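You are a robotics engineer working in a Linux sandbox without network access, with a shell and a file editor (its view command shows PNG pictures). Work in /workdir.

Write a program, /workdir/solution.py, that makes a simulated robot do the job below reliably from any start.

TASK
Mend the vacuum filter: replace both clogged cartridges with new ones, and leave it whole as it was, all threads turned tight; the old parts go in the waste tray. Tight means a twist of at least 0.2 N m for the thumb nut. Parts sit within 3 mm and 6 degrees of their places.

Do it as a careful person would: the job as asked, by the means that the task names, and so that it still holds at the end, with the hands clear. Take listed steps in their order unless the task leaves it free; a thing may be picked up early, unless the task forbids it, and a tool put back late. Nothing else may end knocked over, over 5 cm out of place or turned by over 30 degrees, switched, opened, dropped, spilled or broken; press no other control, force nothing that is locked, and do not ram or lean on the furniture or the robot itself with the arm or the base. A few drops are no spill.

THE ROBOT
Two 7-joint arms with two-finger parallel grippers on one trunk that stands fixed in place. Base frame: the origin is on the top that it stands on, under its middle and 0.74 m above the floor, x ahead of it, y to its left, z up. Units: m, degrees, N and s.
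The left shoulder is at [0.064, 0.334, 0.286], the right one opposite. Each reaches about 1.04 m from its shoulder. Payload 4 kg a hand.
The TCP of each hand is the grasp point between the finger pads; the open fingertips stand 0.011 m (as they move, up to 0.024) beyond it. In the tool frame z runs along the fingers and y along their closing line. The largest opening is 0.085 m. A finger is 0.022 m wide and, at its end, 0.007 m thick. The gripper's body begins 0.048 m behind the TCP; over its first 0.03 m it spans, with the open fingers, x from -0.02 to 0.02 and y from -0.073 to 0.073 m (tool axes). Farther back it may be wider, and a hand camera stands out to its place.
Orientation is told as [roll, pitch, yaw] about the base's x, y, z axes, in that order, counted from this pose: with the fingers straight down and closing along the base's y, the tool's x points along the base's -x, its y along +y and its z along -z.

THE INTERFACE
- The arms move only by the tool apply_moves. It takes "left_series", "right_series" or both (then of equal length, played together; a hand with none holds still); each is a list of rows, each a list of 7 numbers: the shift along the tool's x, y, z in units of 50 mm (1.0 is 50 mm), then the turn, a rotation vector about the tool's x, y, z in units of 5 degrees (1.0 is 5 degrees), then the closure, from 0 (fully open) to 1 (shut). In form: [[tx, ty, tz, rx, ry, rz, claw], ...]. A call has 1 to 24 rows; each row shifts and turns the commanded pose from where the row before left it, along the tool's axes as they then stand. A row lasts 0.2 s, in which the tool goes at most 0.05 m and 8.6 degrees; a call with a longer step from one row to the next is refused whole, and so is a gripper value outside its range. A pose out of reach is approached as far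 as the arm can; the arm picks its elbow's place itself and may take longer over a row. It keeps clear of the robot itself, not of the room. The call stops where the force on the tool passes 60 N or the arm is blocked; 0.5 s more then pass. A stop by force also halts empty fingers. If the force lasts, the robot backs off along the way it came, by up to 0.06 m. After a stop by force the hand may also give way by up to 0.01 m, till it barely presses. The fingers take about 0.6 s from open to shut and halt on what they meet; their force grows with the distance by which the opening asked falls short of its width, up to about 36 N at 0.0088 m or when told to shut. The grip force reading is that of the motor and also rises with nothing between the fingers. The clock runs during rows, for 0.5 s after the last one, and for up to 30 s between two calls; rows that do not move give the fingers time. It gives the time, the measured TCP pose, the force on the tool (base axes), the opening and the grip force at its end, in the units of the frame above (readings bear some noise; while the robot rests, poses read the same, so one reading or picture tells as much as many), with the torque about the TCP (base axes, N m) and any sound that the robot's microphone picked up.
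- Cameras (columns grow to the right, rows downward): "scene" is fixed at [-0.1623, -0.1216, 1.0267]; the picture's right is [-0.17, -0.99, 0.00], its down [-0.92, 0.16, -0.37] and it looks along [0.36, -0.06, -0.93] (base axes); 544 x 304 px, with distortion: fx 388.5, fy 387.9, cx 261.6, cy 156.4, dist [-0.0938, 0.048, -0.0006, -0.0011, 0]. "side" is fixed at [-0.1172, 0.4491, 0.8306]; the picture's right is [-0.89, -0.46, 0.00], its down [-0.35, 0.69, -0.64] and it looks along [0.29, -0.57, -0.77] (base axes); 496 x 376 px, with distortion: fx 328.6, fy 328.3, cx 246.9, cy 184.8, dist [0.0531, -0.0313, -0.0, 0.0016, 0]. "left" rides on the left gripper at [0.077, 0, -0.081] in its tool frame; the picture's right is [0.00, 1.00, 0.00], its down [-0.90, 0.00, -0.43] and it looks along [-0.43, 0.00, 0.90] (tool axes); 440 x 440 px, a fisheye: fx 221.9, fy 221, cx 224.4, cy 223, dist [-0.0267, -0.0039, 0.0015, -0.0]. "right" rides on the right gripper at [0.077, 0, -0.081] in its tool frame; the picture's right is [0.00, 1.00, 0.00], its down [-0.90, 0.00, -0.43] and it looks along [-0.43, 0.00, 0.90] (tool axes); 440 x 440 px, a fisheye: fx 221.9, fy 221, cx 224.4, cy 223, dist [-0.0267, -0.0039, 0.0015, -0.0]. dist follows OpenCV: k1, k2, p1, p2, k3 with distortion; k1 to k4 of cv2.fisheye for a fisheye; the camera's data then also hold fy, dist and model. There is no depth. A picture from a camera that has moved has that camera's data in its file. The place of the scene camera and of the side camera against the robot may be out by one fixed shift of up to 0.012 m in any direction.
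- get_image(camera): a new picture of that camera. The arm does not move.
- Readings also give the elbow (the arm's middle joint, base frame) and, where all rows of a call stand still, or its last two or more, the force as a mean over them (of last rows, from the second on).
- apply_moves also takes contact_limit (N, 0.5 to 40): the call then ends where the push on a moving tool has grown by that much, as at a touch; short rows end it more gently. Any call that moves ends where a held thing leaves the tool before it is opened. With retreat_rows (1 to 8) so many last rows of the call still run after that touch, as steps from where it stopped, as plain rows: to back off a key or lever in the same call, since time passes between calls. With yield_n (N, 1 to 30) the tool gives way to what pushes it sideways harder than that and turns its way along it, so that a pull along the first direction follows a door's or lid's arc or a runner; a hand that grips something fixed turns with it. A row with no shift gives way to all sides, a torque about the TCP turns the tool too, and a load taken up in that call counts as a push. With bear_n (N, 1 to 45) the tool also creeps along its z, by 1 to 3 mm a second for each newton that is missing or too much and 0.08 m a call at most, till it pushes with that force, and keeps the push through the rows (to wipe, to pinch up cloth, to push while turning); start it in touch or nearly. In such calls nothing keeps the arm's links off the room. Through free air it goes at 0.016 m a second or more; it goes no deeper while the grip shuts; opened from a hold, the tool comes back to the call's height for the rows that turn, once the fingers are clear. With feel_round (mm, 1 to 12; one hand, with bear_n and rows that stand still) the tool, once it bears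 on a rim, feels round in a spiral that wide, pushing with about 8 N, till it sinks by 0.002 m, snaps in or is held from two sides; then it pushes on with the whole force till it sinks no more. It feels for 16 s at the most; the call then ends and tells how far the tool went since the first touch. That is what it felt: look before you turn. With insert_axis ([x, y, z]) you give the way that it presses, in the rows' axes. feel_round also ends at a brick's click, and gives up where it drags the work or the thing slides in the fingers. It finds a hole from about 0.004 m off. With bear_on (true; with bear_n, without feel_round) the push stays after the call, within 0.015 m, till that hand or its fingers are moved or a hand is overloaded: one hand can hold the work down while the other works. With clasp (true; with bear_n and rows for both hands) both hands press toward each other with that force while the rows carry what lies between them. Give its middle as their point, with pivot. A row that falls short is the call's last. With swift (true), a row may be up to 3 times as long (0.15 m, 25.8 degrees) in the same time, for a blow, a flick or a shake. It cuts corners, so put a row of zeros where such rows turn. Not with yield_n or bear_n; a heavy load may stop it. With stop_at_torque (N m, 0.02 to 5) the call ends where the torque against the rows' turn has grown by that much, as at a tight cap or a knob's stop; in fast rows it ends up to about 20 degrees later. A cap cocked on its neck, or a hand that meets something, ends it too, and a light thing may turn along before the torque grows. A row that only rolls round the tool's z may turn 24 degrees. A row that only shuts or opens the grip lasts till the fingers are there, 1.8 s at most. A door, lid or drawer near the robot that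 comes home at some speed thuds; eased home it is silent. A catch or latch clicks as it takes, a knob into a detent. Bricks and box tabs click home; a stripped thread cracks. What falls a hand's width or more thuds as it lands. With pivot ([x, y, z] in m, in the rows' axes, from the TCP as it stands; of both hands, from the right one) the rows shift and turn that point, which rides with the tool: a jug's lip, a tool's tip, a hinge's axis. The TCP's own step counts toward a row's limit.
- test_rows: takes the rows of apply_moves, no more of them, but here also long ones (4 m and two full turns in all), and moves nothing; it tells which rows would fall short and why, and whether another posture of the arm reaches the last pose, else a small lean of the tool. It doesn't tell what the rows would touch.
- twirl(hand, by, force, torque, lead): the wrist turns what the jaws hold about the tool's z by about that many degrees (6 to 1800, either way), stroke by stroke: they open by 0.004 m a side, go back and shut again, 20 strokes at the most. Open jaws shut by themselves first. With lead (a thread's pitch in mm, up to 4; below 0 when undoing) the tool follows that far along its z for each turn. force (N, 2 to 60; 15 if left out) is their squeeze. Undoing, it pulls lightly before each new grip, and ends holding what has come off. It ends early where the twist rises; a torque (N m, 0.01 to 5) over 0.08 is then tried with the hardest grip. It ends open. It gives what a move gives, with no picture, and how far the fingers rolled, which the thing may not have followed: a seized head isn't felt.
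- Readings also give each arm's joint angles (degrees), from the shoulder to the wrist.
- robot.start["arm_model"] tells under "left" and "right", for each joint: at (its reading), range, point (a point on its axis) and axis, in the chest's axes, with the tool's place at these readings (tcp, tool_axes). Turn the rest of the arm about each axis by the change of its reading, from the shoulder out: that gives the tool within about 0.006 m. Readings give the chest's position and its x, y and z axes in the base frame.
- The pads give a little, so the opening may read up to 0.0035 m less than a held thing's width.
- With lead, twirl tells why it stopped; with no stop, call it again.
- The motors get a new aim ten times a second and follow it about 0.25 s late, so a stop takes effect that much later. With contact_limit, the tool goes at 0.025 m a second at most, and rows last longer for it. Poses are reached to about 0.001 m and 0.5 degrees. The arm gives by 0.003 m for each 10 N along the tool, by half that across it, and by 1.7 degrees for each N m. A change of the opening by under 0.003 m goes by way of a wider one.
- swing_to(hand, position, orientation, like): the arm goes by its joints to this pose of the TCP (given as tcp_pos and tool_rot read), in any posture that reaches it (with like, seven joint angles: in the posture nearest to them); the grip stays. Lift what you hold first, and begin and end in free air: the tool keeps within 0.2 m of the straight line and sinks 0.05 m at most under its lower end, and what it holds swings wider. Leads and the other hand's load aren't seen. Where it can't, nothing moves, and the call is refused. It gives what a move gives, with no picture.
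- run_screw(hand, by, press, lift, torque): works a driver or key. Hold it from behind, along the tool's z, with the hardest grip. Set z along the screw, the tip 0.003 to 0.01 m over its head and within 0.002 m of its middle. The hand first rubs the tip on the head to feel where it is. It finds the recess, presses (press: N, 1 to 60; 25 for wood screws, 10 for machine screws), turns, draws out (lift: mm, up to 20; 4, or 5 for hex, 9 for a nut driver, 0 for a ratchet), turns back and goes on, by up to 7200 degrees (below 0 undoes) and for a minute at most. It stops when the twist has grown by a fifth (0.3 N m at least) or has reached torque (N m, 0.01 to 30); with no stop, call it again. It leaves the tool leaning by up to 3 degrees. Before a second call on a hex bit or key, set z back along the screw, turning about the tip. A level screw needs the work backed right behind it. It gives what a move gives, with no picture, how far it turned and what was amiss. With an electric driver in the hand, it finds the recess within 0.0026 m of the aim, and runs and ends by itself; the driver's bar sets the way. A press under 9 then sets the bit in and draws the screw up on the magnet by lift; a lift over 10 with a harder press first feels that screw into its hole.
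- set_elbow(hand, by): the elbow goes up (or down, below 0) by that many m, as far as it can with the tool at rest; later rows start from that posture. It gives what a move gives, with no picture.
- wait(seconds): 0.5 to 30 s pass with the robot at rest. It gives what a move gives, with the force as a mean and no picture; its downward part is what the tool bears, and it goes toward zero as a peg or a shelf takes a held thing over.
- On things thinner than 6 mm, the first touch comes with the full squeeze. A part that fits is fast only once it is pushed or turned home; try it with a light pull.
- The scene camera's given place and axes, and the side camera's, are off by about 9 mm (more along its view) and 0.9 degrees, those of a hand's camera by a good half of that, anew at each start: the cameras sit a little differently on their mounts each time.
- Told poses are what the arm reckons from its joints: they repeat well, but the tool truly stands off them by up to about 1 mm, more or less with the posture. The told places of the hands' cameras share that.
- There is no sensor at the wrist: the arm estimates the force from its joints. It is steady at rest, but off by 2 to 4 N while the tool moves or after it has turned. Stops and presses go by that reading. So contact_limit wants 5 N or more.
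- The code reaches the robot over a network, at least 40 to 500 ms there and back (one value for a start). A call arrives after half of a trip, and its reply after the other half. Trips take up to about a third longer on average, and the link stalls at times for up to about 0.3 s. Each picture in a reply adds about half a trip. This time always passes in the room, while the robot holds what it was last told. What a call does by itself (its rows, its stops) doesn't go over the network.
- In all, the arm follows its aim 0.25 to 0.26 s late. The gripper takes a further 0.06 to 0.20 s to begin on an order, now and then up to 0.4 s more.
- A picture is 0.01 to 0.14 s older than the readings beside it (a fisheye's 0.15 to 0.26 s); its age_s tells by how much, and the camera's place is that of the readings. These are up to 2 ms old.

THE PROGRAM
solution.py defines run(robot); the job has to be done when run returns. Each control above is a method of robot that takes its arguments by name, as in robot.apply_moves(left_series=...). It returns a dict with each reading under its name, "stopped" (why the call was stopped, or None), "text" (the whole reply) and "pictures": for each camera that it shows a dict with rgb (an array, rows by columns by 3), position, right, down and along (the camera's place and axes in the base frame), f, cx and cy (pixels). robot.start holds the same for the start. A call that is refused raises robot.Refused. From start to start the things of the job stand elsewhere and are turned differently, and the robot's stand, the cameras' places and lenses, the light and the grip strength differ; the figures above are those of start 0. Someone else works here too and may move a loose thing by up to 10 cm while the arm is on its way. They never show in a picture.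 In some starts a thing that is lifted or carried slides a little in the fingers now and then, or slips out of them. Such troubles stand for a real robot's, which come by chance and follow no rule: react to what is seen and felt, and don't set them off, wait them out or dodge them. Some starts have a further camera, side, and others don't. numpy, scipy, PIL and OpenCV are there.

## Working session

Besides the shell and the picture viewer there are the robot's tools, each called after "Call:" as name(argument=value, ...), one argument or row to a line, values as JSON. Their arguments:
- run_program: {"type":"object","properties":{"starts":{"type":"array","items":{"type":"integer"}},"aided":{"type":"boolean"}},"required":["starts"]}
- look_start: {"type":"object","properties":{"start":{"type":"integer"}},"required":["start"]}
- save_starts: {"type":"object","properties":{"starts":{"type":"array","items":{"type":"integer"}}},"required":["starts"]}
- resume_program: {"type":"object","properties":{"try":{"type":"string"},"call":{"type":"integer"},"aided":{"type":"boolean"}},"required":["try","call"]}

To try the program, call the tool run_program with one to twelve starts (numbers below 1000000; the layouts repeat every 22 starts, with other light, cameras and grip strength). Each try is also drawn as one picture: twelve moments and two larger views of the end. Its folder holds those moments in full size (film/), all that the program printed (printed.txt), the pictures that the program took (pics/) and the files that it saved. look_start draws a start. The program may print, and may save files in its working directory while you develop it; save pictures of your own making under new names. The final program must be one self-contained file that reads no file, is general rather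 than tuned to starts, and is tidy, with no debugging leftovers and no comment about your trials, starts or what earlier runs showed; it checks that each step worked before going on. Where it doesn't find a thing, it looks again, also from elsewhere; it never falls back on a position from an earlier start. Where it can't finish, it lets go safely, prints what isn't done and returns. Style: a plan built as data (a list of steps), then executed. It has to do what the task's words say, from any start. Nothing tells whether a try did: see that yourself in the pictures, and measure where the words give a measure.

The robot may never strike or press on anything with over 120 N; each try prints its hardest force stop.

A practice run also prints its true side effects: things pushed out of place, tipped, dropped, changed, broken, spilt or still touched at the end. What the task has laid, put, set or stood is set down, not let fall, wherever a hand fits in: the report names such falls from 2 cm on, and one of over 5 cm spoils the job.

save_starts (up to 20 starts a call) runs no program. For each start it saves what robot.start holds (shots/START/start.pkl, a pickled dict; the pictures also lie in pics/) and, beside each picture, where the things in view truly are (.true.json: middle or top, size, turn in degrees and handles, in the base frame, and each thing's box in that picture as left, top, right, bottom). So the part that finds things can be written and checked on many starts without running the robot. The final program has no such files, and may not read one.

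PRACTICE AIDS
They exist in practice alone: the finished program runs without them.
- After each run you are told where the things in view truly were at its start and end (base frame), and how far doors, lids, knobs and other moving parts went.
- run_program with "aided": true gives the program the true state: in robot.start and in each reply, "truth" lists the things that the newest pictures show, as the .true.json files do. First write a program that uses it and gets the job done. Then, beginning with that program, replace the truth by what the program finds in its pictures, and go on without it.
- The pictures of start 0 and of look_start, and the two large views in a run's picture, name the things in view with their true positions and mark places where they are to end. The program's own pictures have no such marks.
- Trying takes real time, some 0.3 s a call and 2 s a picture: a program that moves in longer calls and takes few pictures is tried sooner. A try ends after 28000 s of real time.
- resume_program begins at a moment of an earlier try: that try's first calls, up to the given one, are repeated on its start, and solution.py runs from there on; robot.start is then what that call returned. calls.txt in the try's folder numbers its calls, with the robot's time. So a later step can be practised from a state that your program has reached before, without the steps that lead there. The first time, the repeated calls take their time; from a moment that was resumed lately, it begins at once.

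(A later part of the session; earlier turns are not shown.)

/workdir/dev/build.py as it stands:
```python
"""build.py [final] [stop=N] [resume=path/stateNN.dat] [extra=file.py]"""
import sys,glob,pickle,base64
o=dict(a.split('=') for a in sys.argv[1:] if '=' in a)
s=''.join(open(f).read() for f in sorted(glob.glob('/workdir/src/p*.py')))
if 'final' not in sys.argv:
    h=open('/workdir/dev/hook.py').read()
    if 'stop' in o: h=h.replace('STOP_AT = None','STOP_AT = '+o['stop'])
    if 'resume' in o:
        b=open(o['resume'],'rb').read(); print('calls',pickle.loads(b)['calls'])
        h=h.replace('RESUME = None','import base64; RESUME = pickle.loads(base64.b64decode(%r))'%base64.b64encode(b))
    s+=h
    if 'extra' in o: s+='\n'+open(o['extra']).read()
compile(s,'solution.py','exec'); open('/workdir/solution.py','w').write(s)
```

```bash
cd /workdir; sed -n 252,312p src/p6*; cat src/p4*; cat dev/drop.py dev/tr.py dev/rep.sh
```

```text
        return free._replace(cost=free.cost + np.min(costs, 0, initial=EXTRA_LEG))

    def column_strain(self, arm, p, R, balls, but=None):
        """The worst strain on the way straight down to each pose."""
        return np.max([self.strain(arm, p + share * (TRAVEL_HEIGHT - p[:, 2:]) * Z, R, balls, but) for share in (0, 0.4, 1)], 0)

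    def room_to_turn(self, arm, nut, headings):
        """How far a hand can turn on a nut's stud from each heading: clockwise, and counter-clockwise."""
        p = self.bench.manifold.pose([nut.slot.x, 0, nut.slot.home + NUT_HOLD])
        ahead, twists, balls = bearing(p - arm.linkage.foot), np.arange(-160, 161, 10), hand_balls(nut.gape)
        strain = self.column_strain(arm, np.tile(p, (len(twists), 1)), tool_axes(ahead + twists), balls, nut)
        strain[[0, -1]] = BLOCKED
        stops = twists[strain >= BLOCKED] - np.clip(wrap(headings - ahead), -160, 160)[..., None]
        return np.array([np.where(way * stops >= 0, way * stops, 320).min(-1) for way in (-1, 1)]).clip(10) - 10

    def turning_cost(self, arm, nut, headings):
        room = self.room_to_turn(arm, nut, headings).sum(0)
        return 400 / (room + 1) + BLOCKED * (room < 30)

    def holds(self, thing):
        """Ways to take hold of a thing, as (cost, arm, grasp), the easiest first."""
        options = []
        for arm, lean in itertools.product(self.arms, [0] if thing.kind in (NUT, YOKE) and thing.on is self.bench.manifold else LEANS):
            p, R = self.grasps(thing, lean)
            cost = self.column_strain(arm, p, R, hand_balls(thing.gape), thing) + abs(lean) / 20
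            cost += angle_between(R[..., 1], arm.pose.R[:, 1]) / 600 if arm is self.arm else 0.8
            if self.screwed(thing):
                cost += self.turning_cost(arm, thing, HEADINGS)
            options += [(cost[n], arm, Pose(p[n], R[n])) for n in np.argsort(cost)[:2 if len(p) == 2 else 1]]
        return sorted(options, key=lambda option: option[0])

    def choose(self, thing, places):
        """The arm and the grasp that bring a thing to one of the places most easily, or None."""
        choice, least = None, BLOCKED
        for cost, arm, grasp in self.holds(thing):
            if cost < least:
                cost += self.setting(arm, thing, grasp.inverse() * thing.pose, places, grasp.R)[0]
                if cost < least:
                    choice, least = (arm, grasp), cost
        return choice

    # -- handling

    def screwed(self, thing):
        return thing.kind is NUT and thing.on is self.bench.manifold

    def reach(self, thing, arm, grasp):
        """Bring the open fingers round a thing, taking its place anew from high up and from close by."""
        self.use(arm)
        self.rise()
        arm.open_to(thing.gape)
        self.travel(grasp.at_height(TRAVEL_HEIGHT))
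        hover = min(thing.levels()[1] + 0.045, TRAVEL_HEIGHT)
        for _ in range(2):
            before = thing.pose
            self.bench.sight(self.look(), thing.on if thing.on is self.bench.manifold else thing)
            erect = thing.round and not thing.lying
            grasp = grasp.shifted(thing.pose.p - before.p) if erect else thing.pose * before.inverse() * grasp
            arm.settle(grasp.at_height(hover))
        if arm.feel_down(grasp.p[2], 0.004):
            if thing.fallen:
# ---------------------------------------------------------------- the arms

WIDE_OPEN = 0.085
GRIP_SLACK = 0.006
TOUCH = 6.0
NOTCH = 5


class Mishap(Exception):
    """Something went otherwise than meant; the step may be tried again from where things stand."""


class Refusal(Mishap):
    """The robot refused a call, and nothing moved."""


class Arm:
    """One arm's controls. load is the thing in its fingers."""

    def __init__(self, robot, side, readings):
        self.robot, self.side, self.readings = robot, side, readings
        self.linkage = Linkage(robot.start["arm_model"][side], np.array(robot.start["chest position"]))
        self.claw, self.mount, self.load = 0.0, None, None

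    def read(self, name):
        return np.array(self.readings[f"{self.side}_{name}"])

    @property
    def pose(self):
        return Pose(self.read("tcp_pos"), Rotation.from_euler("xyz", self.read("tool_rot"), degrees=True).as_matrix() @ FINGERS_DOWN)

    def call(self, control, **arguments):
        try:
            reply = getattr(self.robot, control)(**arguments)
        except self.robot.Refused as refusal:
            raise Refusal(f"{control} was refused: {refusal}") from refusal
        self.readings.update(reply)
        if self.load and self.read("opening") < self.load.span - GRIP_SLACK:
            thing = self.let_go()
            thing.lose(missed=False)
            raise Mishap(f"{thing.name} slipped out of the fingers")
        return reply

    def play(self, rows, **limits):
        """Run the rows; tell whether one of the limits ended them."""
        for first in range(0, len(rows), 24):
            stopped = self.call("apply_moves", **{f"{self.side}_series": rows[first:first + 24]}, **limits)["stopped"]
            if stopped and not limits:
                raise Mishap(f"the {self.side} arm was stopped: {stopped}")
            if stopped:
                return True
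        return False

    def still(self, count=1):
        return [[0.0] * 6 + [self.claw]] * count

    def line(self, goal, stride=0.03, **limits):
        here = self.pose
        return self.play(rows_along(np.array([here.p, goal.p]), np.array([here.R, goal.R]), self.claw, stride), **limits)

    def swing(self, goal):
        """Go to a near pose by the joints, which keeps the elbow up; or straight, if that is refused."""
        orientation = Rotation.from_matrix(goal.R @ FINGERS_DOWN).as_euler("xyz", degrees=True)
        try:
            stopped = self.call("swing_to", hand=self.side, position=goal.p.tolist(), orientation=orientation.tolist(),
                                like=self.linkage.angles(goal).tolist())["stopped"]
        except Refusal:
            stopped = self.line(goal)
        if stopped:
            raise Mishap(f"the {self.side} arm was stopped: {stopped}")

    def roll(self, by, lead=0.0):
        """Turn the hand clockwise about its own axis, and follow a thread of that lead."""
        count = int(np.ceil(abs(by) / 22))
        self.play([[0, 0, by / count / 360 * lead / 0.05, 0, 0, by / count / 5, self.claw] for _ in range(count)])

    def settle(self, goal):
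        """Go straight to goal, then halve what error is left: the joints overshoot in tiny steps."""
        if length(goal.p - self.pose.p) > 0.0015 or angle_between(goal.R.T, self.pose.R.T).max() > 1:
            self.line(goal, 0.012 if self.load else 0.03)
        for _ in range(3):
            here = self.pose
            error = np.r_[goal.p - here.p, Rotation.from_matrix(goal.R @ here.R.T).as_rotvec(degrees=True)]
            if length(error[:3]) > 0.0005 or length(error[3:]) > 0.4:
                self.line(here.nudged(error / 2))

    def feel_down(self, height, stride):
        """Go straight down to a height; tell whether something is in the way. The force reading is
        rough, so a touch counts only when it is felt twice at one place."""
        touch = None
        for _ in range(8):
            if not self.line(self.pose.at_height(height), stride, contact_limit=TOUCH):
                return False
            if touch is not None and abs(self.pose.p[2] - touch) < 0.0006:
                break
            touch = self.pose.p[2]
        return True

    def feel_round(self):
        """Let the held part find its seat, from where it touches."""
        self.play(self.still(5), bear_n=8, feel_round=4)

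    def open_to(self, opening):
        self.claw = float(np.clip(1 - opening / WIDE_OPEN, 0, 1))
        self.play(self.still(2))

    def take_up(self, thing):
        """Shut the fingers on a thing, which they centre between them."""
        self.open_to(0.0)
        if abs(self.read("opening") - thing.span) > GRIP_SLACK:
            self.open_to(thing.gape)
            thing.lose()
            raise Mishap(f"the fingers did not find {thing.name}")
        thing.put(thing.pose, self)
        thing.local.p[1] -= thing.local(thing.height / 2 * Z)[1]
        self.load, thing.fallen, thing.berth, thing.misses = thing, False, 0, []

    def let_go(self, bearer=None):
        thing, self.load = self.load, None
        thing.put(thing.pose, bearer)
        return thing

    def twirl(self, by, **settings):
        """Turn a nut; tell how far the fingers rolled, and why they stopped if they did."""
        reply = self.call("twirl", hand=self.side, by=by, lead=float(np.sign(by)) * 1000 * PITCH, **settings)
        self.claw = float(1 - self.read("opening") / WIDE_OPEN)
        return reply["fingers rolled"], reply["stopped"] or ""

    def notch(self):
        """Turn the hand a little clockwise; tell the torque against that."""
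        self.roll(NOTCH)
        return self.call("wait", seconds=0.5)[f"{self.side}_ft_torque"][2]

    def snap(self):
        self.call("wait", seconds=0.5)
        picture = self.call("get_image", camera=self.side)["pictures"][self.side]
        return View(dict(picture, side=self.side), self.pose, self.read("opening"), self.mount)


"""drop.py a:b [step=i dbg=1]: one drop in every step"""
from orc import *
import copy
KINDS={id(k):k for k in (NUT,BOWL,CLOGGED,FRESH,YOKE,MANIFOLD,TRAY,LEAFLET)}
def one(k,i,f,verbose=False):
    g=F[0]=copy.deepcopy(f,dict(KINDS)); g.rng=np.random.default_rng(k*100+i); g.nslip=g.takes; g.hits=[]; buf=io.StringIO(); t0=time.time(); n0=g.takes
    DBG[0]=g if verbose else None
    with contextlib.redirect_stdout(sys.stdout if verbose else buf):
        try: ok=attempt(g.job,*PLAN[i])
        except Exception: print(traceback.format_exc()); ok=False
    L=[l.split(': ',1)[-1] for l in buf.getvalue().splitlines()]
    L=[(f'{n}x ' if (n:=len(list(x)))>1 else '')+l for l,x in itertools.groupby(L)]
    if not ok: cv2.imwrite(f'/workdir/v/top{k}_{i}.png',topdown(g))
    if L or not ok: print(k,i,'OK' if ok else 'FAIL','takes %d cpu %.0f'%(g.takes-n0,time.time()-t0),'; '.join(L).replace('cartridge','c'),sorted(set(g.hits)) or '',flush=True)
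    F[0]=f; DBG[0]=None; return g
def layout(k,only=None,verbose=False):
    Fake.tips=1; Fake.slide=0; f=F[0]=Orc(k,.01,0,0); job=f.job=Job(f)
    for i,step in enumerate(PLAN[:22]):
        if i>=8: job.survey=[]
        if i>=8 and only in (None,i):
            g=one(k,i,f,verbose)
            if only: return g
        with contextlib.redirect_stdout(io.StringIO()):
            if not attempt(job,*step): return print(k,i,'BASEFAIL',file=sys.stderr)
if __name__=='__main__':
    opts=dict(a.split('=') for a in sys.argv[1:] if '=' in a); a=sys.argv[1]
    if 'dbg' in opts: trace()
    for k in (range(*map(int,a.split(':'))) if ':' in a else [int(a)]): layout(k,int(opts['step']) if 'step' in opts else None,'dbg' in opts)
from drop import *
def wrapm(cls,name,fn):
    o=getattr(cls,name)
    def w(s,*a,**k):
        if DBG[0]: fn(s,*a)
        return o(s,*a,**k)
    setattr(cls,name,w)
hl=lambda P:'%s h/l %s'%(P.p.round(3),np.round(heading_and_lean(P.R)))
wrapm(Job,'reach',lambda s,t,a,g:print('reach',t.name,t.middle.round(3),'tilt %.0f ax %.0f span %.3f gape %.3f'%(t.pose.tilt,bearing(t.axis),t.span,t.gape),a.side,hl(g),flush=True))
wrapm(Job,'set_down',lambda s,t,b,g:print('   set',hl(g),flush=True))
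wrapm(Job,'draw_out',lambda s,t:print('   draw',t.middle.round(3),flush=True))
layout(int(sys.argv[1]),int(sys.argv[2]),True)
cat /tmp/b1.txt /tmp/b2.txt | grep -c "^[0-9]"; grep -h "FAIL\|no \|\['\|does not" /tmp/b1.txt /tmp/b2.txt | sed "s/\['twirl air'\]//" | grep "FAIL\|no \|\['\|does not" | sed 's/ slipped out of the fingers/ slip/g; s/the fingers did not find/miss/g; s/ has been moved/ mv/g; s/no hand could get at/NOHAND/g' | tr -s ' ' | cut -c1-330
```

```bash
cd /workdir; cat dev/fake.py; cat src/p1*
```

```text
"""A crude kinematic stand-in for the robot, to test the program's logic offline."""
import os,sys,time,traceback; os.environ['OMP_NUM_THREADS']='1'; os.environ['OPENBLAS_NUM_THREADS']='1'
from lib import *
import lib
cv2.setNumThreads(1)
os.chdir('/workdir'); from tab import truth
COL={'dark':(60,12,8),'light':(250,190,100),'red':(220,20,45),None:(170,70,20)}
class Fake:
    class Refused(Exception): pass
    def __init__(s,n,seed=0,moves=0,slips=0):
        s.rng=np.random.default_rng(seed*100+n); s.start=pickle.load(open(f'shots/{n}/start.pkl','rb')); T=truth(n)
        s.K={h:Linkage(s.start['arm_model'][h],np.array(s.start['chest position'])) for h in ('left','right')}
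        s.tool={h:tool_of(s.start,h) for h in s.K}; s.open={h:.085 for h in s.K}; s.held={h:None for h in s.K}
        s.mount={h:s.rng.normal(0,1,6)*[.003,.003,.005,.25,.25,.2] for h in s.K}
        s.B=Bench(POST[:3]+[k.column() for k in s.K.values()]); B=s.B; i=1; s.t=0; s.pics=0; s.hits=[]; s.moves=moves; s.slips=slips; s.tz=0
        for t in T:
            t.setdefault('centre',t.get('top'))
            nm={'filter manifold':'manifold','waste tray':'tray','leaflet':'leaflet','new cartridge':f'new cartridge {i}'}.get(t['name'])
            if nm: B.things[nm].put(flat(*t['centre'][:2],t['yaw'])); i+=nm[0]=='n'
        s.thread={'nut 1':2100,'nut 2':2100}; s.last=None
    def rep(s,stopped=None,**k):
        r={'t':s.t,'stopped':stopped,'text':'',**k}
        for h,K in s.K.items():
            t=s.tool[h]; e,w,_=K.posture(t.p,t.R); th=bearing(w-K.foot); o=tool_axes(th)[:,0]
            a=[np.degrees(np.arctan2(v@o,v[2])) for v in (e-K.shoulder,w-e,t.R[:,2])]
            j=[th*np.sign(K.axes[0,2]),a[0],0,a[1]-a[0],0,(a[2]-a[1])%360,wrap(heading_and_lean(t.R)[0]-th)*K.roll_sign]
            r.update({h+'_tcp_pos':t.p.tolist(),h+'_tool_rot':Rotation.from_matrix(t.R@FINGERS_DOWN).as_euler('xyz',degrees=True).tolist(),h+'_opening':s.open[h],h+'_joint angles':j,h+'_elbow':e.tolist(),h+'_ft_torque':[0,0,s.tz],h+'_force':[0,0,0],h+'_grasp_force':0})
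        return r
    def wait(s,seconds): s.t+=seconds; return s.rep()
    def swing_to(s,hand,position,orientation,like):
        g=Pose(position,Rotation.from_euler('xyz',orientation,degrees=True).as_matrix()@FINGERS_DOWN); t=s.tool[hand]; K=s.K[hand]; q0=K.angles(t); t0=s.t; M=s.start['arm_model'][hand]; P=[]
        if abs(like[6]-q0[6])>170 or abs(like[6])>172: s.hits.append('roll jump')
        for q in np.linspace(q0,like,8)[1:-1]:
            m=Pose()
            for pt,ax,ch in zip(K.points,K.axes,q-K.at): m=m*Pose(pt,turn(ax,ch))*Pose(-pt)
            P.append(m*Pose(np.array(M['tcp'])+s.start['chest position'],Rotation.from_matrix(M['tool_axes']).as_matrix()))
        P=[t,*P,g]; r=s.apply_moves(**{hand+'_series':rows_along(np.array([x.p for x in P]),np.array([x.R for x in P]),1. if s.held[hand] else 1-s.open[hand]/.085,.04)[:24]})
        s.t=t0+1+abs(like-q0).max()/19; return r
    def support(s,th):
        B=s.B; q=B.manifold.pose.inverse()*th.pose
        if abs(q.p[0])<.12 and abs(q.p[1])<.05:
            th.slot=th.slot._replace(x=abs(th.slot.x)*np.sign(q.p[0]))
            err=length(q.p[:2]-[th.slot.x,0])+(0 if th.round else abs(np.radians(wrap(q.yaw,180)))*.094)
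            return ((th.slot.home if th.kind is not NUT else .116),B.manifold) if err<.0025 else (th.slot.entry,None)
        q=B.tray.pose.inverse()*th.pose
        return (.004,B.tray) if abs(q.p[0])<.07 and abs(q.p[1])<.05 else (0,None)
    def place_near(s,th,P,lo,hi,room=.012):
        old=th.pose; B=s.B
        for _ in range(200):
            th.put(P.shifted(turn(Z,s.rng.uniform(0,360))@X*s.rng.uniform(lo,hi)))
            pts=np.vstack([np.linspace(x.points(),x.pose.p,6).reshape(-1,3) for x in th.solids()])
            oth=[x for o in B.others(th) if o.on is not th for x in o.solids()]+B.stand
            if min(x.distance(pts).min() for x in oth)>room and pts[:,0].min()>-.09 and pts[:,0].max()<B.leaflet.pose.p[0]+.1: return True
        th.put(old); return False
    def disturb(s,h):
        B=s.B
        if s.rng.random()<s.moves:
            c=[t for t in B.others() if not t.on and t is not B.leaflet and all(not v or v[0] is not t for v in s.held.values()) and .1<length(t.middle-s.tool[h].p)<.3]
            if c and s.tool[h].p[2]>.195:
                th=c[s.rng.integers(len(c))]; p=th.pose.p
                if s.place_near(th,th.pose,.02,.1): print('   [moved',th.name,(th.pose.p-p).round(3),']')
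        if not s.held[h] and s.tool[h].p[2]>.17:
            for th in B.others():
                if not th.on and th not in (B.leaflet,B.manifold) and length((th.middle-s.tool[h].p)[:2])<.03 and s.rng.random()<s.aimed:
                    if s.place_near(th,th.pose,.05,.1): print('   [moved',th.name,'to',th.pose.p.round(3),']')
        if s.held[h] and s.rng.random()<s.slips and s.tool[h].p[2]>.16:
            th,g=s.held[h]
            if s.rng.random()<s.slide: s.held[h]=(th,g.nudged(np.r_[s.rng.normal(0,.002),0,s.rng.uniform(.002,.005),0,s.rng.normal(0,4),0])); print('   [slid',th.name,']')
            else:
                P=flat(*th.middle[:2],s.rng.uniform(0,360)); tip=s.rng.choice([0,90,90,180]+[58]*(th.kind is NUT)) if th.round and s.tips else 0
                th.put(P*Pose(R=turn(Y,tip))); P=th.pose.shifted(-th.levels()[0]*Z)
                if not (s.place_near(th,P,0,.14,.001) or s.place_near(th,P,0,.3,.001)): return
                s.held[h]=None; s.open[h]=0; print('   [dropped',th.name,th.middle.round(3),tip,']'); return True
    tips=False; aimed=0; slide=.5
    def apply_moves(s,left_series=None,right_series=None,contact_limit=None,**k):
        h='left' if left_series else 'right'; rows=left_series or right_series; B=s.B; assert 0<len(rows)<=24
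        s.t+=.5+.2*len(rows)
        for r in rows:
            r=np.array(r); assert length(r[:3])<=1.0001 and length(r[3:6])*5<=(8.6 if r[3:5].any() else 24),r
            s.tool[h]=s.tool[h]*Pose(r[:3]*.05,turn(r[3:6],5)); t=s.tool[h]; want=.085*(1-r[6])
            if s.held[h] and want>s.open[h]:
                th=s.held[h][0]; s.held[h]=None; z,on=s.support(th); fall=th.levels()[0]-z
                if fall>.003: s.hits.append(f'fall {th.name} {fall:.3f}')
                P=th.pose
                P=min(th.twins(P),key=lambda x:x.tilt)
                if P.tilt<20: P=flat(*P.p[:2],P.yaw,z)
                th.put(P,on)
                if on is B.manifold: B.seat(th)
            if not s.held[h]:
                was=s.open[h]; s.open[h]=want; s.tz=0
                for th in B.others():
                    q=t.inverse()(th.middle); w=th.height if th.round and abs(th.axis@t.R[:,1])>.7 else th.width
                    if th.slot and want<w<=was+1e-6 and abs(q[0])<.02 and abs(q[1])<was/2 and -.02<q[2]<.028:
                        s.open[h]=w
                        if th.on is B.manifold and s.thread.get(th.name,0)>0: s.thread[th.name]+=r[5]*5; s.tz=np.clip((s.thread[th.name]-2100)/120,0,.5); continue
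                        g=t.inverse()*th.pose; g.p[1]-=q[1]; s.held[h]=(th,g); break
            if s.disturb(h): return s.rep('the held thing left the tool')
            but=None
            if s.held[h]:
                but,g=s.held[h]; but.put(t*g); z,_=s.support(but); d=z-but.levels()[0]
                if d>1e-4 and (r[:3]@t.R[2])<0:
                    s.tool[h]=t.shifted(d*Z); but.put(s.tool[h]*g)
                    if contact_limit: return s.rep('force changed')
                    if d>.002: s.hits.append(f'ram {but.name} {d:.3f}')
            elif s.open[h]<.001 and contact_limit:
                for o in B.others():
                    d=o.levels()[1]-(t.p[2]-tip_reach(0))
                    if o.slot and length((o.middle-t.p)[:2])<.02 and d>0: s.tool[h]=t.shifted(d*Z); return s.rep('force changed')
            elif s.open[h]<.001:
                for o in B.others():
                    if o.slot and o.on is not B.manifold and length((o.middle-t.p)[:2])<.03 and 'bear_n' in k: o.put(o.pose.shifted(t.R@r[:3]*[.042,.042,0]),o.on)
            b=hand_balls(s.open[h])
            for o in B.others(but):
                if gap(o.solids(),t(b[:,:3]),b[:,3])<(-.008 if o.kind is NUT else -.005): s.hits.append(f'hand-{o.name}@'+'/'.join(x.name for x in traceback.extract_stack()[-7:-2] if x.name not in ('call','play','move','attempt')))
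            if s.K[h].posture(t.p,t.R)[2]<-12 and s.t>30: s.hits.append('reach')
        return s.rep()
    def twirl(s,hand,by,lead,force=15,torque=None):
        t=s.tool[hand]; s.t+=14; n=[x for x in s.B.others() if x.kind is NUT and length(t.inverse()(x.middle)[:2])<.004]
        if not n: s.hits.append('twirl air'); s.open[hand]=.04; return s.rep('nothing held',**{'fingers rolled':0})
        n=n[0]; by=np.clip(by,-1030,1030)
        if s.held[hand]: s.held[hand]=None; s.B.seat(n)
        was=s.thread[n.name]; s.thread[n.name]=now=np.clip(was+by,0,max(was,2100)); s.open[hand]=.0408
        n.local=n.local.at_height(.116-now/2100*.006); s.tool[hand]=t.shifted((was-now)/360e3*Z)
        if now==0: n.local=n.local.at_height(.12); s.tool[hand]=s.tool[hand].shifted(.005*Z); s.open[hand]=.027; s.held[hand]=(n,s.tool[hand].inverse()*n.pose)
        return s.rep('it has come off its thread' if now==0 else 'twist rose' if now>=2100 else None,**{'fingers rolled':now-was})
    def get_image(s,camera):
        h=camera; t=s.tool[h]; p0=s.start['pictures'][h]; d=t*tool_of(s.start,h).inverse(); s.pics+=1; s.t+=.5
        pic=dict(p0); pic.update(position=d(p0['position']),**{k:d.R@p0[k] for k in ('right','down','along')})
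        v=View(pic,t,s.open[h],s.mount[h]); im=np.zeros((1320,1320,3),np.uint8); im[:]=(195,90,22); items=[]
        for th in s.B.others():
            for pc in th.kind.outline: P=th.pose(pc.points); items.append((P[:,2].mean()-.02*length(P.mean(0)-v.eye)-(.03 if th is s.B.tray else 0),P,pc.shade))
        items+=[(.1,np.minimum(x.points(),[9,9,v.eye[2]-.01]),'dark' if i<3 else None) for i,x in enumerate(s.B.stand)]+[(9,t(P),'dark') for P in gripper_pieces(s.open[h])]
        for _,P,sh in sorted(items,key=lambda x:x[0]):
            o=[((v.project(along(hull_from(v.eye,P),.001)[0])*3+1)*16).round().astype(np.int32)]
            if sh=='line': cv2.polylines(im,o,True,(120,45,12),5,8,4)
            else: cv2.fillPoly(im,o,COL[sh],8,4)
        pic['rgb']=np.clip(cv2.resize(im,(440,440),interpolation=cv2.INTER_AREA)+s.rng.normal(0,2,(440,440,3)),0,255).astype(np.uint8); s.last=pic
        return {'t':s.t,'pictures':{h:pic},'text':'','stopped':None}
def topdown(f):
    im=np.full((330,520,3),255,np.uint8); B=f.B
    for th,x in [(None,x) for x in B.stand]+[(th,x) for th in B.others() for x in th.solids()]:
        P=x.points(); c=(0,0,0) if not th else (0,0,255) if th.kind is YOKE else (255,0,0) if th.kind is BOWL else (0,160,0) if th.kind is FRESH else (120,120,120)
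        cv2.polylines(im,[cv2.convexHull(np.c_[260-P[:,1]*500,270-P[:,0]*500].round().astype(np.int32))],True,c,1)
    return im
DBG=[None]
def trace():
    def where(th):
        t=min((o for o in DBG[0].B.things.values() if o.kind is th.kind),key=lambda o:length(o.middle-th.middle))
        return f"{th.name} {th.middle.round(3)} tilt {th.pose.tilt:.0f} | true {t.middle.round(3)} {t.pose.tilt:.0f} ax {angle_between(t.pose.R[:,2],th.pose.R[:,2]):.0f}"
    def wrapm(cls,name,post):
        f=getattr(cls,name)
        def g(s,*a,**k):
            r=f(s,*a,**k)
            if DBG[0] and post(s,a,r): print('      ',name,post(s,a,r))
            return r
        setattr(cls,name,g)
    wrapm(Bench,'detect',lambda s,a,r:f"{r} {a[2:]} {where(a[1])}")
    wrapm(Bench,'measure',lambda s,a,r:f"{a[1].name} {r.match:.2f} {r.seen:.2f}" if sys._getframe(2).f_code.co_name=='sight' else None)
    wrapm(Arm,'take_up',lambda s,a,r:f"{s.side} {np.round(heading_and_lean(s.pose.R))} {where(a[0])}")
    wrapm(Arm,'let_go',lambda s,a,r:f"{s.side} {np.round(heading_and_lean(s.pose.R))} {where(r)}")
if __name__=='__main__':
    trace()
    opts=dict(a.split('=') for a in sys.argv[1:] if '=' in a); Fake.aimed=float(opts.get('aimed',0)); Fake.tips=int(opts.get('tips',0)); lib.TRIES=int(opts.get('tries',2))
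    for n in [int(a) for a in sys.argv[1:] if '=' not in a]:
        f=Fake(n,int(opts.get('seed',0)),float(opts.get('moves',0)),float(opts.get('slips',0))); t0=time.time(); job=Job(f); out=''; ok=True
        for i,step in enumerate(PLAN):
            DBG[0]=f if i==int(opts.get('dbg',-1)) else None
            t1=time.time(); p=f.pics; ok=attempt(job,*step); out+=f"{job.arm.side[0]}{f.pics-p} "
            if 'v' in opts: print(step[0],job.arm.side,f.pics-p,'%.1fs'%(time.time()-t1),np.round(heading_and_lean(job.arm.pose.R)))
            if i==14 or not ok: cv2.imwrite(f'v/top{n}.png',topdown(f))
            if not ok: cv2.imwrite(f'v/last{n}.png',f.last['rgb'][...,::-1]); break
        good=all((t.on is f.B.tray if t.kind is CLOGGED else t.on is f.B.manifold) for t in f.B.things.values() if t.slot)
        print(n,'OK' if ok and good else 'FAIL',out,'sim %.0f cpu %.0f'%(f.t,time.time()-t0),sorted(set(f.hits)),flush=True)
# ---------------------------------------------------------------- the things

# A convex piece of a thing's outline: its corner points, and whether it shows as dark, light or red
# against what lies round it, as a darker spot on a dark piece, or as a thin dark line. A piece with
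# no shade only hides. The contrast of a faint piece is raised by its gain.
Piece = namedtuple("Piece", "points shade gain", defaults=[1])

# A kind of thing, about the middle of its foot: its size, the solids to keep clear of, its outline,
# the yaws at which to look for it (only one if it is round), and how it may lie after a fall.
Kind = namedtuple("Kind", "size body outline yaws rests", defaults=[()])

# A way to rest: the tilt, the outline that then shows, and what a match of it counts extra.
Rest = namedtuple("Rest", "tilt outline bonus")

# A part's place on the manifold: how far along it, the height of the part's foot when it is home,
# and the height from which it has to be lowered straight.
Slot = namedtuple("Slot", "x home entry")


def round_kind(width, height, outline, *rests):
    return Kind((width, width, height), [standing((width, width, height), width / 2)], outline, [0], rests)


SEAT, STUD, STUD_TOP, ENDS = 0.042, 0.094, 0.116, (1, -1)
TRAY_FLOOR, PITCH = 0.004, 0.001

KNOB, COLLAR = Piece(ring(0.0134, 0.006, 0.018), "dark"), Piece(ring(0.009, 0, 0.006), "light")
BORE = Piece(ring(0.003, 0.018), "darker", 2)
PAD, RIM, LIP = Piece(ring(0.014, 0.068), "dark", 2), Piece(ring(0.0288, 0, 0.005), "dark"), Piece(ring(0.0283, 0.002), "line", 2)
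SOOT = [Piece(ring(0.019, 0, 0.056), "dark")]
CAPS = [Piece(ring(0.019, 0, 0.003), "dark"), Piece(ring(0.013, 0.003, 0.053), None), Piece(ring(0.019, 0.053, 0.056), "dark")]

NUT = round_kind(0.027, 0.018, [KNOB], Rest(58, [BORE, KNOB], 0), Rest(90, [KNOB, COLLAR], 0.1), Rest(180, [KNOB, COLLAR], 0.15))
BOWL = round_kind(0.056, 0.068, [LIP, PAD], Rest(90, [RIM, PAD], -0.05), Rest(180, [LIP], -0.1))
CLOGGED = round_kind(0.038, 0.056, SOOT, Rest(90, SOOT, 0))
FRESH = round_kind(0.038, 0.056, CAPS, Rest(90, CAPS, 0))
YOKE = Kind((0.216, 0.028, 0.012), [standing((0.216, 0.028, 0.012))],
            [Piece(slab(0.216, 0.028, 0, 0.012), "red")], range(-180, 0, 5))
MANIFOLD = Kind((0.264, 0.09, STUD_TOP),
                [standing((0.22, 0.09, 0.03)), standing((0.264, 0.016, 0.024))]
                + [standing((0.006, 0.006, STUD_TOP), 0.003, end * STUD) for end in ENDS]
                + [standing((0.016, 0.016, 0.05), 0.008, end * SEAT) for end in ENDS],
                [Piece(slab(0.22, 0.09, 0.03), "light")]
                + [Piece(ring(0.024, 0.03, 0.035, x=end * SEAT), "dark") for end in ENDS]
                + [Piece(ring(0.003, 0.03, STUD_TOP, x=end * STUD, count=8), None) for end in ENDS], range(-180, 0, 5))
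TRAY = Kind((0.16, 0.12, 0.03),
            [standing((0.006, 0.12, 0.03), x=end * 0.077) for end in ENDS]
            + [standing((0.16, 0.006, 0.03), y=end * 0.057) for end in ENDS],
            [Piece(Solid(Pose(0.03 * Z), (0.16, 0.12, 0), 0.01).points(), "light")], range(-180, 0, 5))
LEAFLET = Kind((0.42, 0.193, 0.265),
               [standing((0.42, 0.193, 0.006)), Solid(Pose([0, -0.021, 0.135], turn(X, -30)), (0.42, 0.01, 0.3))],
               [Piece(np.array([[x, *edge] for x in (-0.21, 0.21) for edge in ((-0.0965, 0.005), (0.054, 0.265))]), "light")],
               range(-135, -44, 3))

NUT_SLOTS = [Slot(end * STUD, 0.11, STUD_TOP) for end in ENDS]
BOWL_SLOTS = [Slot(end * SEAT, 0.03, 0.091) for end in ENDS]
CARTRIDGE_SLOTS = [Slot(end * SEAT, 0.035, 0.053) for end in ENDS]
INVENTORY = {
    "manifold": (MANIFOLD, None), "leaflet": (LEAFLET, None), "tray": (TRAY, None),
    "yoke": (YOKE, Slot(0.0, 0.098, STUD_TOP)),
    **{f"{name} {n}": (kind, slot)
       for name, kind, slots in [("nut", NUT, NUT_SLOTS), ("bowl", BOWL, BOWL_SLOTS),
                                 ("old cartridge", CLOGGED, CARTRIDGE_SLOTS), ("new cartridge", FRESH, CARTRIDGE_SLOTS)]
       for n, slot in enumerate(slots, 1)},
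}
```

```bash
cd /workdir/dev; python3 build.py; (timeout 500 python3 tr.py 2 8 > /tmp/t1.txt 2>&1 &) ; timeout 300 python3 tr.py 12 21 > /tmp/t2.txt 2>&1; head -20 /tmp/t1.txt; head -20 /tmp/t2.txt; cat orc.py; sed -n 1,200p ../src/p3*
```

```text
reach nut 1 [0.125 0.04  0.119] tilt 0 ax 0 span 0.027 gape 0.049 right [0.125 0.04  0.138] h/l [75.  0.]
   [dropped nut 1 [0.09  0.18  0.014] 90 ]
unscrew the first thumb nut: nut 1 slipped out of the fingers
   draw [0.095 0.179 0.014]
unscrew the first thumb nut: no hand could get at nut 1
reach nut 1 [0.039 0.15  0.014] tilt 90 ax -50 span 0.027 gape 0.049 right [0.032 0.159 0.029] h/l [130. -10.]
   set [ 0.36  -0.294  0.029] h/l [ 70. -10.]
reach nut 1 [ 0.356 -0.304  0.014] tilt 90 ax -110 span 0.027 gape 0.049 right [ 0.36  -0.294  0.029] h/l [ 70. -10.]
   set [ 0.36  -0.294  0.029] h/l [ 70. -10.]
reach nut 1 [ 0.356 -0.305  0.014] tilt 90 ax -111 span 0.027 gape 0.049 right [ 0.359 -0.295  0.029] h/l [ 69. -10.]
   set [ 0.36  -0.294  0.029] h/l [ 70. -10.]
reach nut 1 [ 0.356 -0.305  0.014] tilt 90 ax -111 span 0.027 gape 0.049 right [ 0.359 -0.294  0.029] h/l [ 69. -10.]
   set [ 0.36  -0.294  0.029] h/l [ 69. -10.]
reach nut 1 [ 0.357 -0.304  0.014] tilt 90 ax -111 span 0.027 gape 0.049 right [ 0.361 -0.294  0.029] h/l [ 69. -10.]
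   set [ 0.36  -0.294  0.029] h/l [ 70. -10.]
unscrew the first thumb nut: nut 1 does not get to the bench
reach nut 1 [ 0.357 -0.304  0.014] tilt 90 ax -110 span 0.027 gape 0.049 right [ 0.361 -0.294  0.029] h/l [ 70. -10.]
   set [ 0.36  -0.294  0.029] h/l [ 69. -10.]
reach nut 1 [ 0.355 -0.303  0.014] tilt 90 ax -110 span 0.027 gape 0.049 right [ 0.359 -0.293  0.029] h/l [ 70. -10.]
   set [ 0.36  -0.294  0.029] h/l [ 70. -10.]
reach nut 2 [0.036 0.177 0.009] tilt 0 ax 0 span 0.027 gape 0.049 right [0.036 0.177 0.028] h/l [180.   0.]
   [dropped nut 2 [0.098 0.1   0.014] 90 ]
screw the second thumb nut on: nut 2 slipped out of the fingers
reach nut 2 [0.102 0.102 0.014] tilt 90 ax -112 span 0.018 gape 0.029 right [0.096 0.105 0.029] h/l [158. -10.]
   set [0.023 0.17  0.029] h/l [-67. -10.]
reach nut 2 [0.02  0.176 0.013] tilt 90 ax 23 span 0.027 gape 0.049 right [0.02  0.176 0.028] h/l [23.  0.]
   set [0.02  0.176 0.028] h/l [23. -0.]
reach nut 2 [0.02  0.176 0.013] tilt 90 ax 23 span 0.027 gape 0.049 right [0.02  0.176 0.028] h/l [23.  0.]
   set [0.02  0.176 0.028] h/l [23.  0.]
reach nut 2 [0.021 0.177 0.013] tilt 90 ax 23 span 0.027 gape 0.049 right [0.021 0.177 0.028] h/l [23.  0.]
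   set [0.02  0.176 0.028] h/l [23.  0.]
reach nut 2 [0.019 0.176 0.013] tilt 90 ax 23 span 0.027 gape 0.049 right [0.019 0.176 0.028] h/l [23.  0.]
   set [0.02  0.176 0.028] h/l [23.  0.]
screw the second thumb nut on: nut 2 does not get to the manifold
reach nut 2 [0.021 0.176 0.013] tilt 90 ax 23 span 0.027 gape 0.049 right [0.021 0.176 0.028] h/l [23.  0.]
   set [0.02  0.176 0.028] h/l [23.  0.]
reach nut 2 [0.02  0.177 0.013] tilt 90 ax 23 span 0.027 gape 0.049 right [0.02  0.177 0.028] h/l [23.  0.]
   set [0.02  0.176 0.028] h/l [23. -0.]
reach nut 2 [0.021 0.176 0.013] tilt 90 ax 23 span 0.027 gape 0.049 right [0.021 0.176 0.028] h/l [23.  0.]
   set [0.02  0.176 0.028] h/l [23.  0.]
"""orc.py first last [jit=] [move=] [slip=] [tips=] [dbg=step]: planner test with an oracle for vision; case k uses layout k%22"""
from fake import *
import io,contextlib
F=[None]
def visible(B,view,p):
    if not view.shows(view.project(p[None]))[0] and length(view.tool.inverse()(p)[:2])>.06: return False
    if length(p-view.eye)>.62: return False
    rays=p+np.linspace(.02,.9,40)[:,None]*(view.eye-p)
    return all(s.distance(rays).min()>0 for s in B.stand+(F[0].B.leaflet.solids()[1:] if p[2]<.1 else []))
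def noisy(t,view):
    d=length(t.middle-view.eye); r=F[0].rng; s=.0003+.012*d*d*(1.5 if t.kind in (LEAFLET,TRAY) else .2 if t.on or t.kind is MANIFOLD else 1)
    return t.pose.nudged(np.r_[r.normal(0,s,2),0,0,0,r.normal(0,s*200)])
def like(B,thing):
    c=[t for t in F[0].B.things.values() if t.kind is thing.kind]
    for o in B.things.values():
        if o is not thing and o.kind is thing.kind and not o.lost and len(c)>1 and not (o.on and getattr(o.on,'lost',0)):
            c.remove(min(c,key=lambda t:length(t.middle-o.middle)))
    return c
def same(thing,P):
    if thing.round and P.tilt<5: return Pose(P.p,thing.pose.R if thing.local and thing.pose.tilt<5 else P.R)
    if thing.local: return max(thing.twins(P),key=lambda w:w.R[:,2*thing.round]@thing.pose.R[:,2*thing.round])
    return P
def measure(B,view,thing):
    seen=float(visible(B,view,thing.middle)); t=min(like(B,thing),key=lambda t:length(t.middle-thing.middle))
    if length(t.middle-thing.middle)<.014: return Fit(same(thing,noisy(t,view)),.9,seen)
    return Fit(thing.pose,.1,seen)
def candidates(B,view,thing,within,least):
    for t in like(B,thing):
        if visible(B,view,t.middle) and (not thing.local or length((t.middle-thing.middle)[:2])<within) and (thing.fallen or t.pose.tilt<20): yield Fit(same(thing,noisy(t,view)),.9,1)
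def in_hand(B,view,thing):
    h=[v for v in F[0].held.values() if v]; return Fit(same(thing,h[0][0].pose),.9,1) if h else Fit(thing.pose,0,1)
Bench.measure,Bench.candidates,Bench.in_hand=measure,candidates,in_hand
lib.fit=lambda views,model,pose,*a,**k: Fit(F[0].B.leaflet.pose.nudged(np.r_[F[0].rng.normal(0,.0015,2),0,0,0,F[0].rng.normal(0,.4)]),.9,1) if model is LEAFLET.outline else Fit(same(F[0].job.bench.manifold,F[0].B.manifold.pose),.9,1)
class Orc(Fake):
    def __init__(s,k,jit,move,slip):
        Fake.__init__(s,k%22,k//22); B=s.B; r=s.rng
        for th in B.others():
            if not th.on and k>=22:
                old=th.pose; P=old*flat(0,0,r.uniform(-3,3)*(th is not B.leaflet))
                if th is B.leaflet: th.put(P.shifted([0,r.uniform(-jit,jit),0]))
                elif not s.place_near(th,P,0,jit): th.put(old)
        s.nmove=r.integers(0,16) if r.random()<move else -1; s.nslip=r.integers(0,16) if r.random()<slip else -1; s.takes=0; s.wasopen=True
    def disturb(s,h):
        B=s.B
        if s.held[h] and s.wasopen: s.takes+=1
        s.wasopen=not s.held[h]
        if s.takes>=s.nmove>=0 and not s.held[h] and s.tool[h].p[2]>.17:
            for th in B.others():
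                if not th.on and th.slot and length((th.middle-s.tool[h].p)[:2])<.03 and 'reach' in [x.name for x in traceback.extract_stack()] and s.target is not None and length(s.target.middle-th.middle)<.02:
                    s.nmove=-1
                    if s.place_near(th,th.pose*flat(0,0,s.rng.uniform(-25,25)*(not th.round)),.04,.1): print('[moved',th.name,'to',th.pose.p[:2].round(3),']')
        if s.held[h] and s.takes==s.nslip+1 and s.tool[h].p[2]>.16 and s.rng.random()<.15:
            s.nslip=-9; s.slips=1; r=Fake.disturb(s,h); s.slips=0; return r
    target=None
    def get_image(s,camera):
        h=camera; t=s.tool[h]; p0=s.start['pictures'][h]; d=t*tool_of(s.start,h).inverse(); s.pics+=1; s.t+=.5
        pic=dict(p0); pic.update(position=d(p0['position']),**{k:d.R@p0[k] for k in ('right','down','along')})
        return {'t':s.t,'pictures':{h:pic},'text':'','stopped':None}
_reach=Job.reach
def reach(job,thing,*a): F[0].target=thing; return _reach(job,thing,*a)
Job.reach=reach
def case(k,opts,until=None):
    Fake.tips=int(opts.get('tips',1)); f=F[0]=Orc(k,float(opts.get('jit',.01)),float(opts.get('move',1)),float(opts.get('slip',.6))); t0=time.time(); job=f.job=Job(f); buf=io.StringIO(); ok=True
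    with contextlib.redirect_stdout(sys.stdout if 'dbg' in opts else buf):
        for i,step in enumerate(PLAN):
            if i==until: return job
            DBG[0]=f if i==int(opts.get('dbg',-1)) else None
            try: ok=attempt(job,*step)
            except Exception: print(traceback.format_exc()); ok=False
            if not ok: cv2.imwrite(f'v/top{k}.png',topdown(f)); break
    good=all((t.on is f.B.tray if t.kind is CLOGGED else t.on is f.B.manifold) for t in f.B.things.values() if t.slot)
    L=[l.split(': ',1)[-1] for l in buf.getvalue().splitlines() if 'tight:' not in l]
    L=[(f'{n}x ' if (n:=len(list(g)))>1 else '')+l for l,g in itertools.groupby(L)]
    print(k,'OK' if ok and good else f'FAIL@{i}','takes %d sim %.0f cpu %.0f'%(f.takes,f.t,time.time()-t0),'; '.join(L).replace('cartridge','c'),sorted(set(f.hits)) or '',flush=True); return job
if __name__=='__main__':
    opts=dict(a.split('=') for a in sys.argv[1:] if '=' in a); ks=[a for a in sys.argv[1:] if '=' not in a]
    if 'dbg' in opts: trace()
    for a in ks:
        for k in (range(*map(int,a.split(':'))) if ':' in a else [int(a)]): case(k,opts)
# ---------------------------------------------------------------- reach and clearance

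POST = [rod((0, 0, 0), (0, 0, 0.09), 0.052),
        Solid(Pose((-0.015, 0, 0.095)), (0.172, 0.058, 0.04), 0.01),
        rod((-0.008, 0, 0.1), (-0.17, 0, 0.76), 0.022),
        Solid(Pose((-0.12, 0, 0.82)), (0.14, 0.16, 0.14))]
SELF_GAP = 0.008
BLOCKED = 1000.0
WAITING_BEARING = 100
SIGHT = 0.56


def tool_axes(heading, lean=0.0):
    """Fingers down, with the camera toward heading; a lean above 0 tips the fingers toward it."""
    heading, lean = np.broadcast_arrays(np.radians(heading), np.radians(lean))
    out = np.stack([np.cos(heading), np.sin(heading), 0 * heading], -1)
    c, s = np.cos(lean)[..., None], np.sin(lean)[..., None]
    return np.stack([c * out + s * Z, np.cross(out, Z), s * out - c * Z], -1)


def heading_and_lean(R):
    out = unit(np.cross(Z, R[..., 1]))
    return bearing(out), np.degrees(np.arctan2((R[..., 2] * out).sum(-1), -R[..., 2, 2]))


def hand_balls(opening):
    """Balls (x, y, z, radius) that fill the fingers, gripper, cameras and wrist, in the tool frame."""
    half, tip = opening / 2, tip_reach(opening)
    side = np.array([[-0.006, half + 0.004, tip - 0.005, 0.005], [0.006, half + 0.004, tip - 0.005, 0.005],
                     [0, half + 0.008, tip - 0.02, 0.012], [0, half + 0.012, tip - 0.036, 0.015],
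                     [0, half + 0.018, tip - 0.054, 0.02], [0, 0.034 + 0.45 * half, -0.063, 0.024],
                     [0.052, 0.024, -0.155, 0.026]])
    middle = [[0, 0, -0.085, 0.038], [0, 0, -0.125, 0.042], [0, 0, -0.165, 0.044], [0, 0, -0.205, 0.042],
              [0, 0, -0.245, 0.042], [0, 0, -0.3, 0.058], [0.08, 0, -0.088, 0.024]]
    return np.vstack([side, side * [1, -1, 1, 1], middle])


def carried(p, R, balls):
    """The middles of the balls at each of many tool poses."""
    return p[..., None, :] + np.einsum("...ij,kj->...ki", R, balls[:, :3])


def gap(solids, centres, radii):
    """The least room between the solids and each set of balls."""
    return np.min([(solid.distance(centres) - radii).min(-1) for solid in solids], 0)


def in_sight(p, R, cells, feet):
    """For many tool poses: which cells the hand's camera sees past its fingers and the arms' columns."""
    eyes = p + R @ [0.077, 0, -0.081]
    rays = cells - eyes[:, None]
    ways = unit(rays) @ R
    seen = (ways @ [-0.43, 0, 0.9] > 0.64) & (ways[..., 0] > -0.5 * ways[..., 2]) & (length(rays) < SIGHT)
    for foot in feet:
        to_foot = (foot - eyes)[:, None, :2]
        share = np.clip((to_foot * rays[..., :2]).sum(-1) / length(rays[..., :2]) ** 2, 0, 1)
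        seen &= length(share[..., None] * rays[..., :2] - to_foot) > 0.07
    return seen


class Linkage:
    """The geometry of one arm, from the model that the robot gives."""

    def __init__(self, model, chest):
        self.at, self.axes = np.array(model["at"]), unit(np.array(model["axis"]))
        self.points = np.array(model["point"]) + chest
        self.limits = np.array(model["range"])[:, 1]
        self.foot = self.points[0] * [1, 1, 0]
        self.shoulder = self.foot + Z * self.points[1, 2]
        self.upper, self.fore, self.hand = length(np.diff([*self.points[1::2], model["tcp"] + chest], axis=0))
        self.roll_sign = -np.sign(self.axes[6] @ np.array(model["tool_axes"])[:, 2])
        self.wrist_sign = np.sign(self.axes[4] @ (self.points[5] - self.points[3]))
        aside = np.sign(self.foot[1]) * WAITING_BEARING
        self.waiting_pose = Pose(self.foot + 0.36 * tool_axes(aside)[:, 0] + 0.37 * Z, tool_axes(aside))
        self.waiting_angles = self.angles(self.waiting_pose)

    def solids(self, angles):
        """The arm as the other one has to keep clear of it."""
        moved, points, axes = Pose(), [], []
        for point, axis, change in zip(self.points, self.axes, np.array(angles) - self.at):
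            points.append(moved(point))
            axes.append(moved.R @ axis)
            moved = moved * Pose(point, turn(axis, change)) * Pose(-point)
        shoulder, elbow, wrist = points[1::2]
        return [self.column(), rod(shoulder - 0.068 * axes[1], shoulder + 0.068 * axes[1], 0.05),
                rod(shoulder, elbow, 0.058), rod(elbow - 0.068 * axes[3], elbow + 0.068 * axes[3], 0.05),
                rod(elbow, wrist, 0.055), rod(wrist, wrist + (self.hand + 0.03) * unit(points[6] - wrist), 0.1)]

    def column(self):
        return rod(self.foot, self.shoulder + 0.046 * Z, 0.048)

    def posture(self, p, R):
        """For many tool poses, with the elbow up: the elbows, the wrists and the degrees to spare
        at the tightest joint."""
        wrist = p - self.hand * R[..., 2]
        span, toward = length(wrist - self.shoulder), unit(wrist - self.shoulder)
        bend = (span ** 2 - self.upper ** 2 - self.fore ** 2) / (2 * self.upper * self.fore)
        bend = np.degrees(np.arccos(np.clip(bend, -1, 1)))
        forward = np.clip((self.upper ** 2 - self.fore ** 2 + span ** 2) / (2 * span), 0, self.upper)[..., None]
        elbow = self.shoulder + forward * toward + np.sqrt(self.upper ** 2 - forward ** 2) * unit(Z - toward * toward[..., 2:])
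        nod = angle_between(wrist - elbow, R[..., 2])
        roll = bearing(np.einsum("...i,...ij->...j", wrist - elbow, R))
        aside = length((wrist - self.shoulder)[..., :2])
        spare = [self.limits[0] - 30 - abs(bearing(toward)), (aside - 0.15) * 200,
                 self.limits[3] - bend, (self.upper + self.fore - 0.004 - span) * 300,
                 self.limits[5] - nod, nod - 15, self.limits[6] - 15 - abs(roll)]
        return elbow, wrist, np.min(spare, 0)

    def angles(self, pose):
        """The joint angles that reach a tool pose with the elbow up."""
        elbow, wrist, _ = self.posture(pose.p, pose.R)
        around = bearing(wrist - self.foot)
        out = tool_axes(around)[:, 0]
        upper, fore = (np.degrees(np.arctan2(link @ out, link[2])) for link in (elbow - self.shoulder, wrist - elbow))
        hand = (turn(Z, around) @ turn(Y, fore)).T @ pose.R @ turn(Z, 180)
        wrist_angles = Rotation.from_matrix(hand).as_euler("ZYZ", degrees=True) * [self.wrist_sign, 1, -self.roll_sign]
        return np.r_[around * np.sign(self.axes[0, 2]), upper, 0, fore - upper, wrist_angles]

    def strain(self, p, R, balls, things, robot, margin):
        """How cramped many tool poses are: 0 with room to spare, steeply more near a limit, and BLOCKED
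        or more out of reach or touching."""
        elbow, wrist, spare = self.posture(p, R)
        share = np.linspace(0, 1, 6)[:, None]
        links = np.concatenate([elbow[..., None, :] + share * (end - elbow)[..., None, :]
                                for end in (wrist, self.shoulder)], -2)
        hand = carried(p, R, balls)
        gaps = ([gap([solid], hand, balls[:, 3] + 0.003) for solid in things]
                + [gap([solid], hand, balls[:, 3] + margin) for solid in robot + [self.column()]]
                + [gap(things + robot, links, 0.06 + margin)])
        want = np.maximum(1 - np.array([*np.array(gaps) / 0.025, (spare - 2) / 15]), 0)
        return np.where(want.max(0) > 1, BLOCKED * want.max(0), (want ** 2 + 5 * want ** 8).sum(0))

    def way(self, start, goal, roll, inner, rise, haste):
        """Tool poses from start to goal. The wrist goes straight, but no nearer than inner to the arm's
        foot, and higher by rise. The hand turns early or late, by haste, and so that the last joint,
        which reads roll, does not pass its stop."""
        ends, rests = [], []
        for pose in (start, goal):
            heading, lean = heading_and_lean(pose.R)
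            wrist = pose.p - self.hand * pose.R[:, 2] - self.foot
            ends.append([length(wrist[:2]), bearing(wrist), pose.p[2], wrap(heading - bearing(wrist)), lean])
            rests.append(Rotation.from_matrix(tool_axes(heading, lean).T @ pose.R).as_rotvec())
        radius, around, height, twist, lean = np.array(ends).T
        twist[0] = roll * self.roll_sign + wrap(twist[0] - roll * self.roll_sign)

        def between(pair, share):
            return pair[0] + np.multiply.outer(share, pair[1] - pair[0])

        def arch(share):
            return np.minimum(2.5 * np.sin(np.pi * share), 1)

        fine, swing = np.linspace(0, 1, 200), np.radians(np.clip(abs(around[1] - around[0]), 1, 150))
        straight = radius.prod() * np.sin(swing) / (radius[0] * np.sin(fine * swing) + radius[1] * np.sin((1 - fine) * swing))
        least = np.minimum(straight, inner)
        track = np.maximum(straight, least + arch(fine) * (inner - least))[:, None] * tool_axes(between(around, fine))[..., 0]
        gone = np.r_[0, np.cumsum(length(np.diff(track, axis=0)) + 1e-5)]
        share = np.linspace(0, 1, 33)
        track = np.column_stack([np.interp(share * gone[-1], gone, column) for column in track.T])
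        R = tool_axes(bearing(track) + between(twist, share ** haste), between(lean, share ** haste))
        R = R @ Rotation.from_rotvec(between(rests, share)).as_matrix()
        p = self.foot + track + self.hand * R[..., 2]
        p[:, 2] = between(height, share) + rise * arch(share)
        return p, R


def stations(p, R, stride, swing):
    """Evenly spaced poses along a way, at most stride apart and turned by swing; the first is its start."""
    turns = Rotation.from_matrix(R)
    steps = (turns[:-1].inv() * turns[1:]).as_rotvec(degrees=True)
    effort = np.r_[0, np.cumsum(np.maximum(length(np.diff(p, axis=0)) / stride, length(steps) / swing) + 1e-6)]
    at = np.interp(np.linspace(0, effort[-1], int(np.ceil(effort[-1])) + 1), effort, np.arange(len(p)))
    index = np.minimum(at.astype(int), len(p) - 2)
    return [Pose(p[i] + share * (p[i + 1] - p[i]), R[i] @ turn(steps[i], share)) for i, share in zip(index, at - index)]


def rows_along(p, R, claw, stride):
    """Rows for apply_moves that follow the poses."""
    poses = stations(p, R, stride, 8.4)
    moves = [a.inverse() * b for a, b in zip(poses, poses[1:])]
    return [np.r_[move.p / 0.05, Rotation.from_matrix(move.R).as_rotvec(degrees=True) / 5, claw].tolist() for move in moves]
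```

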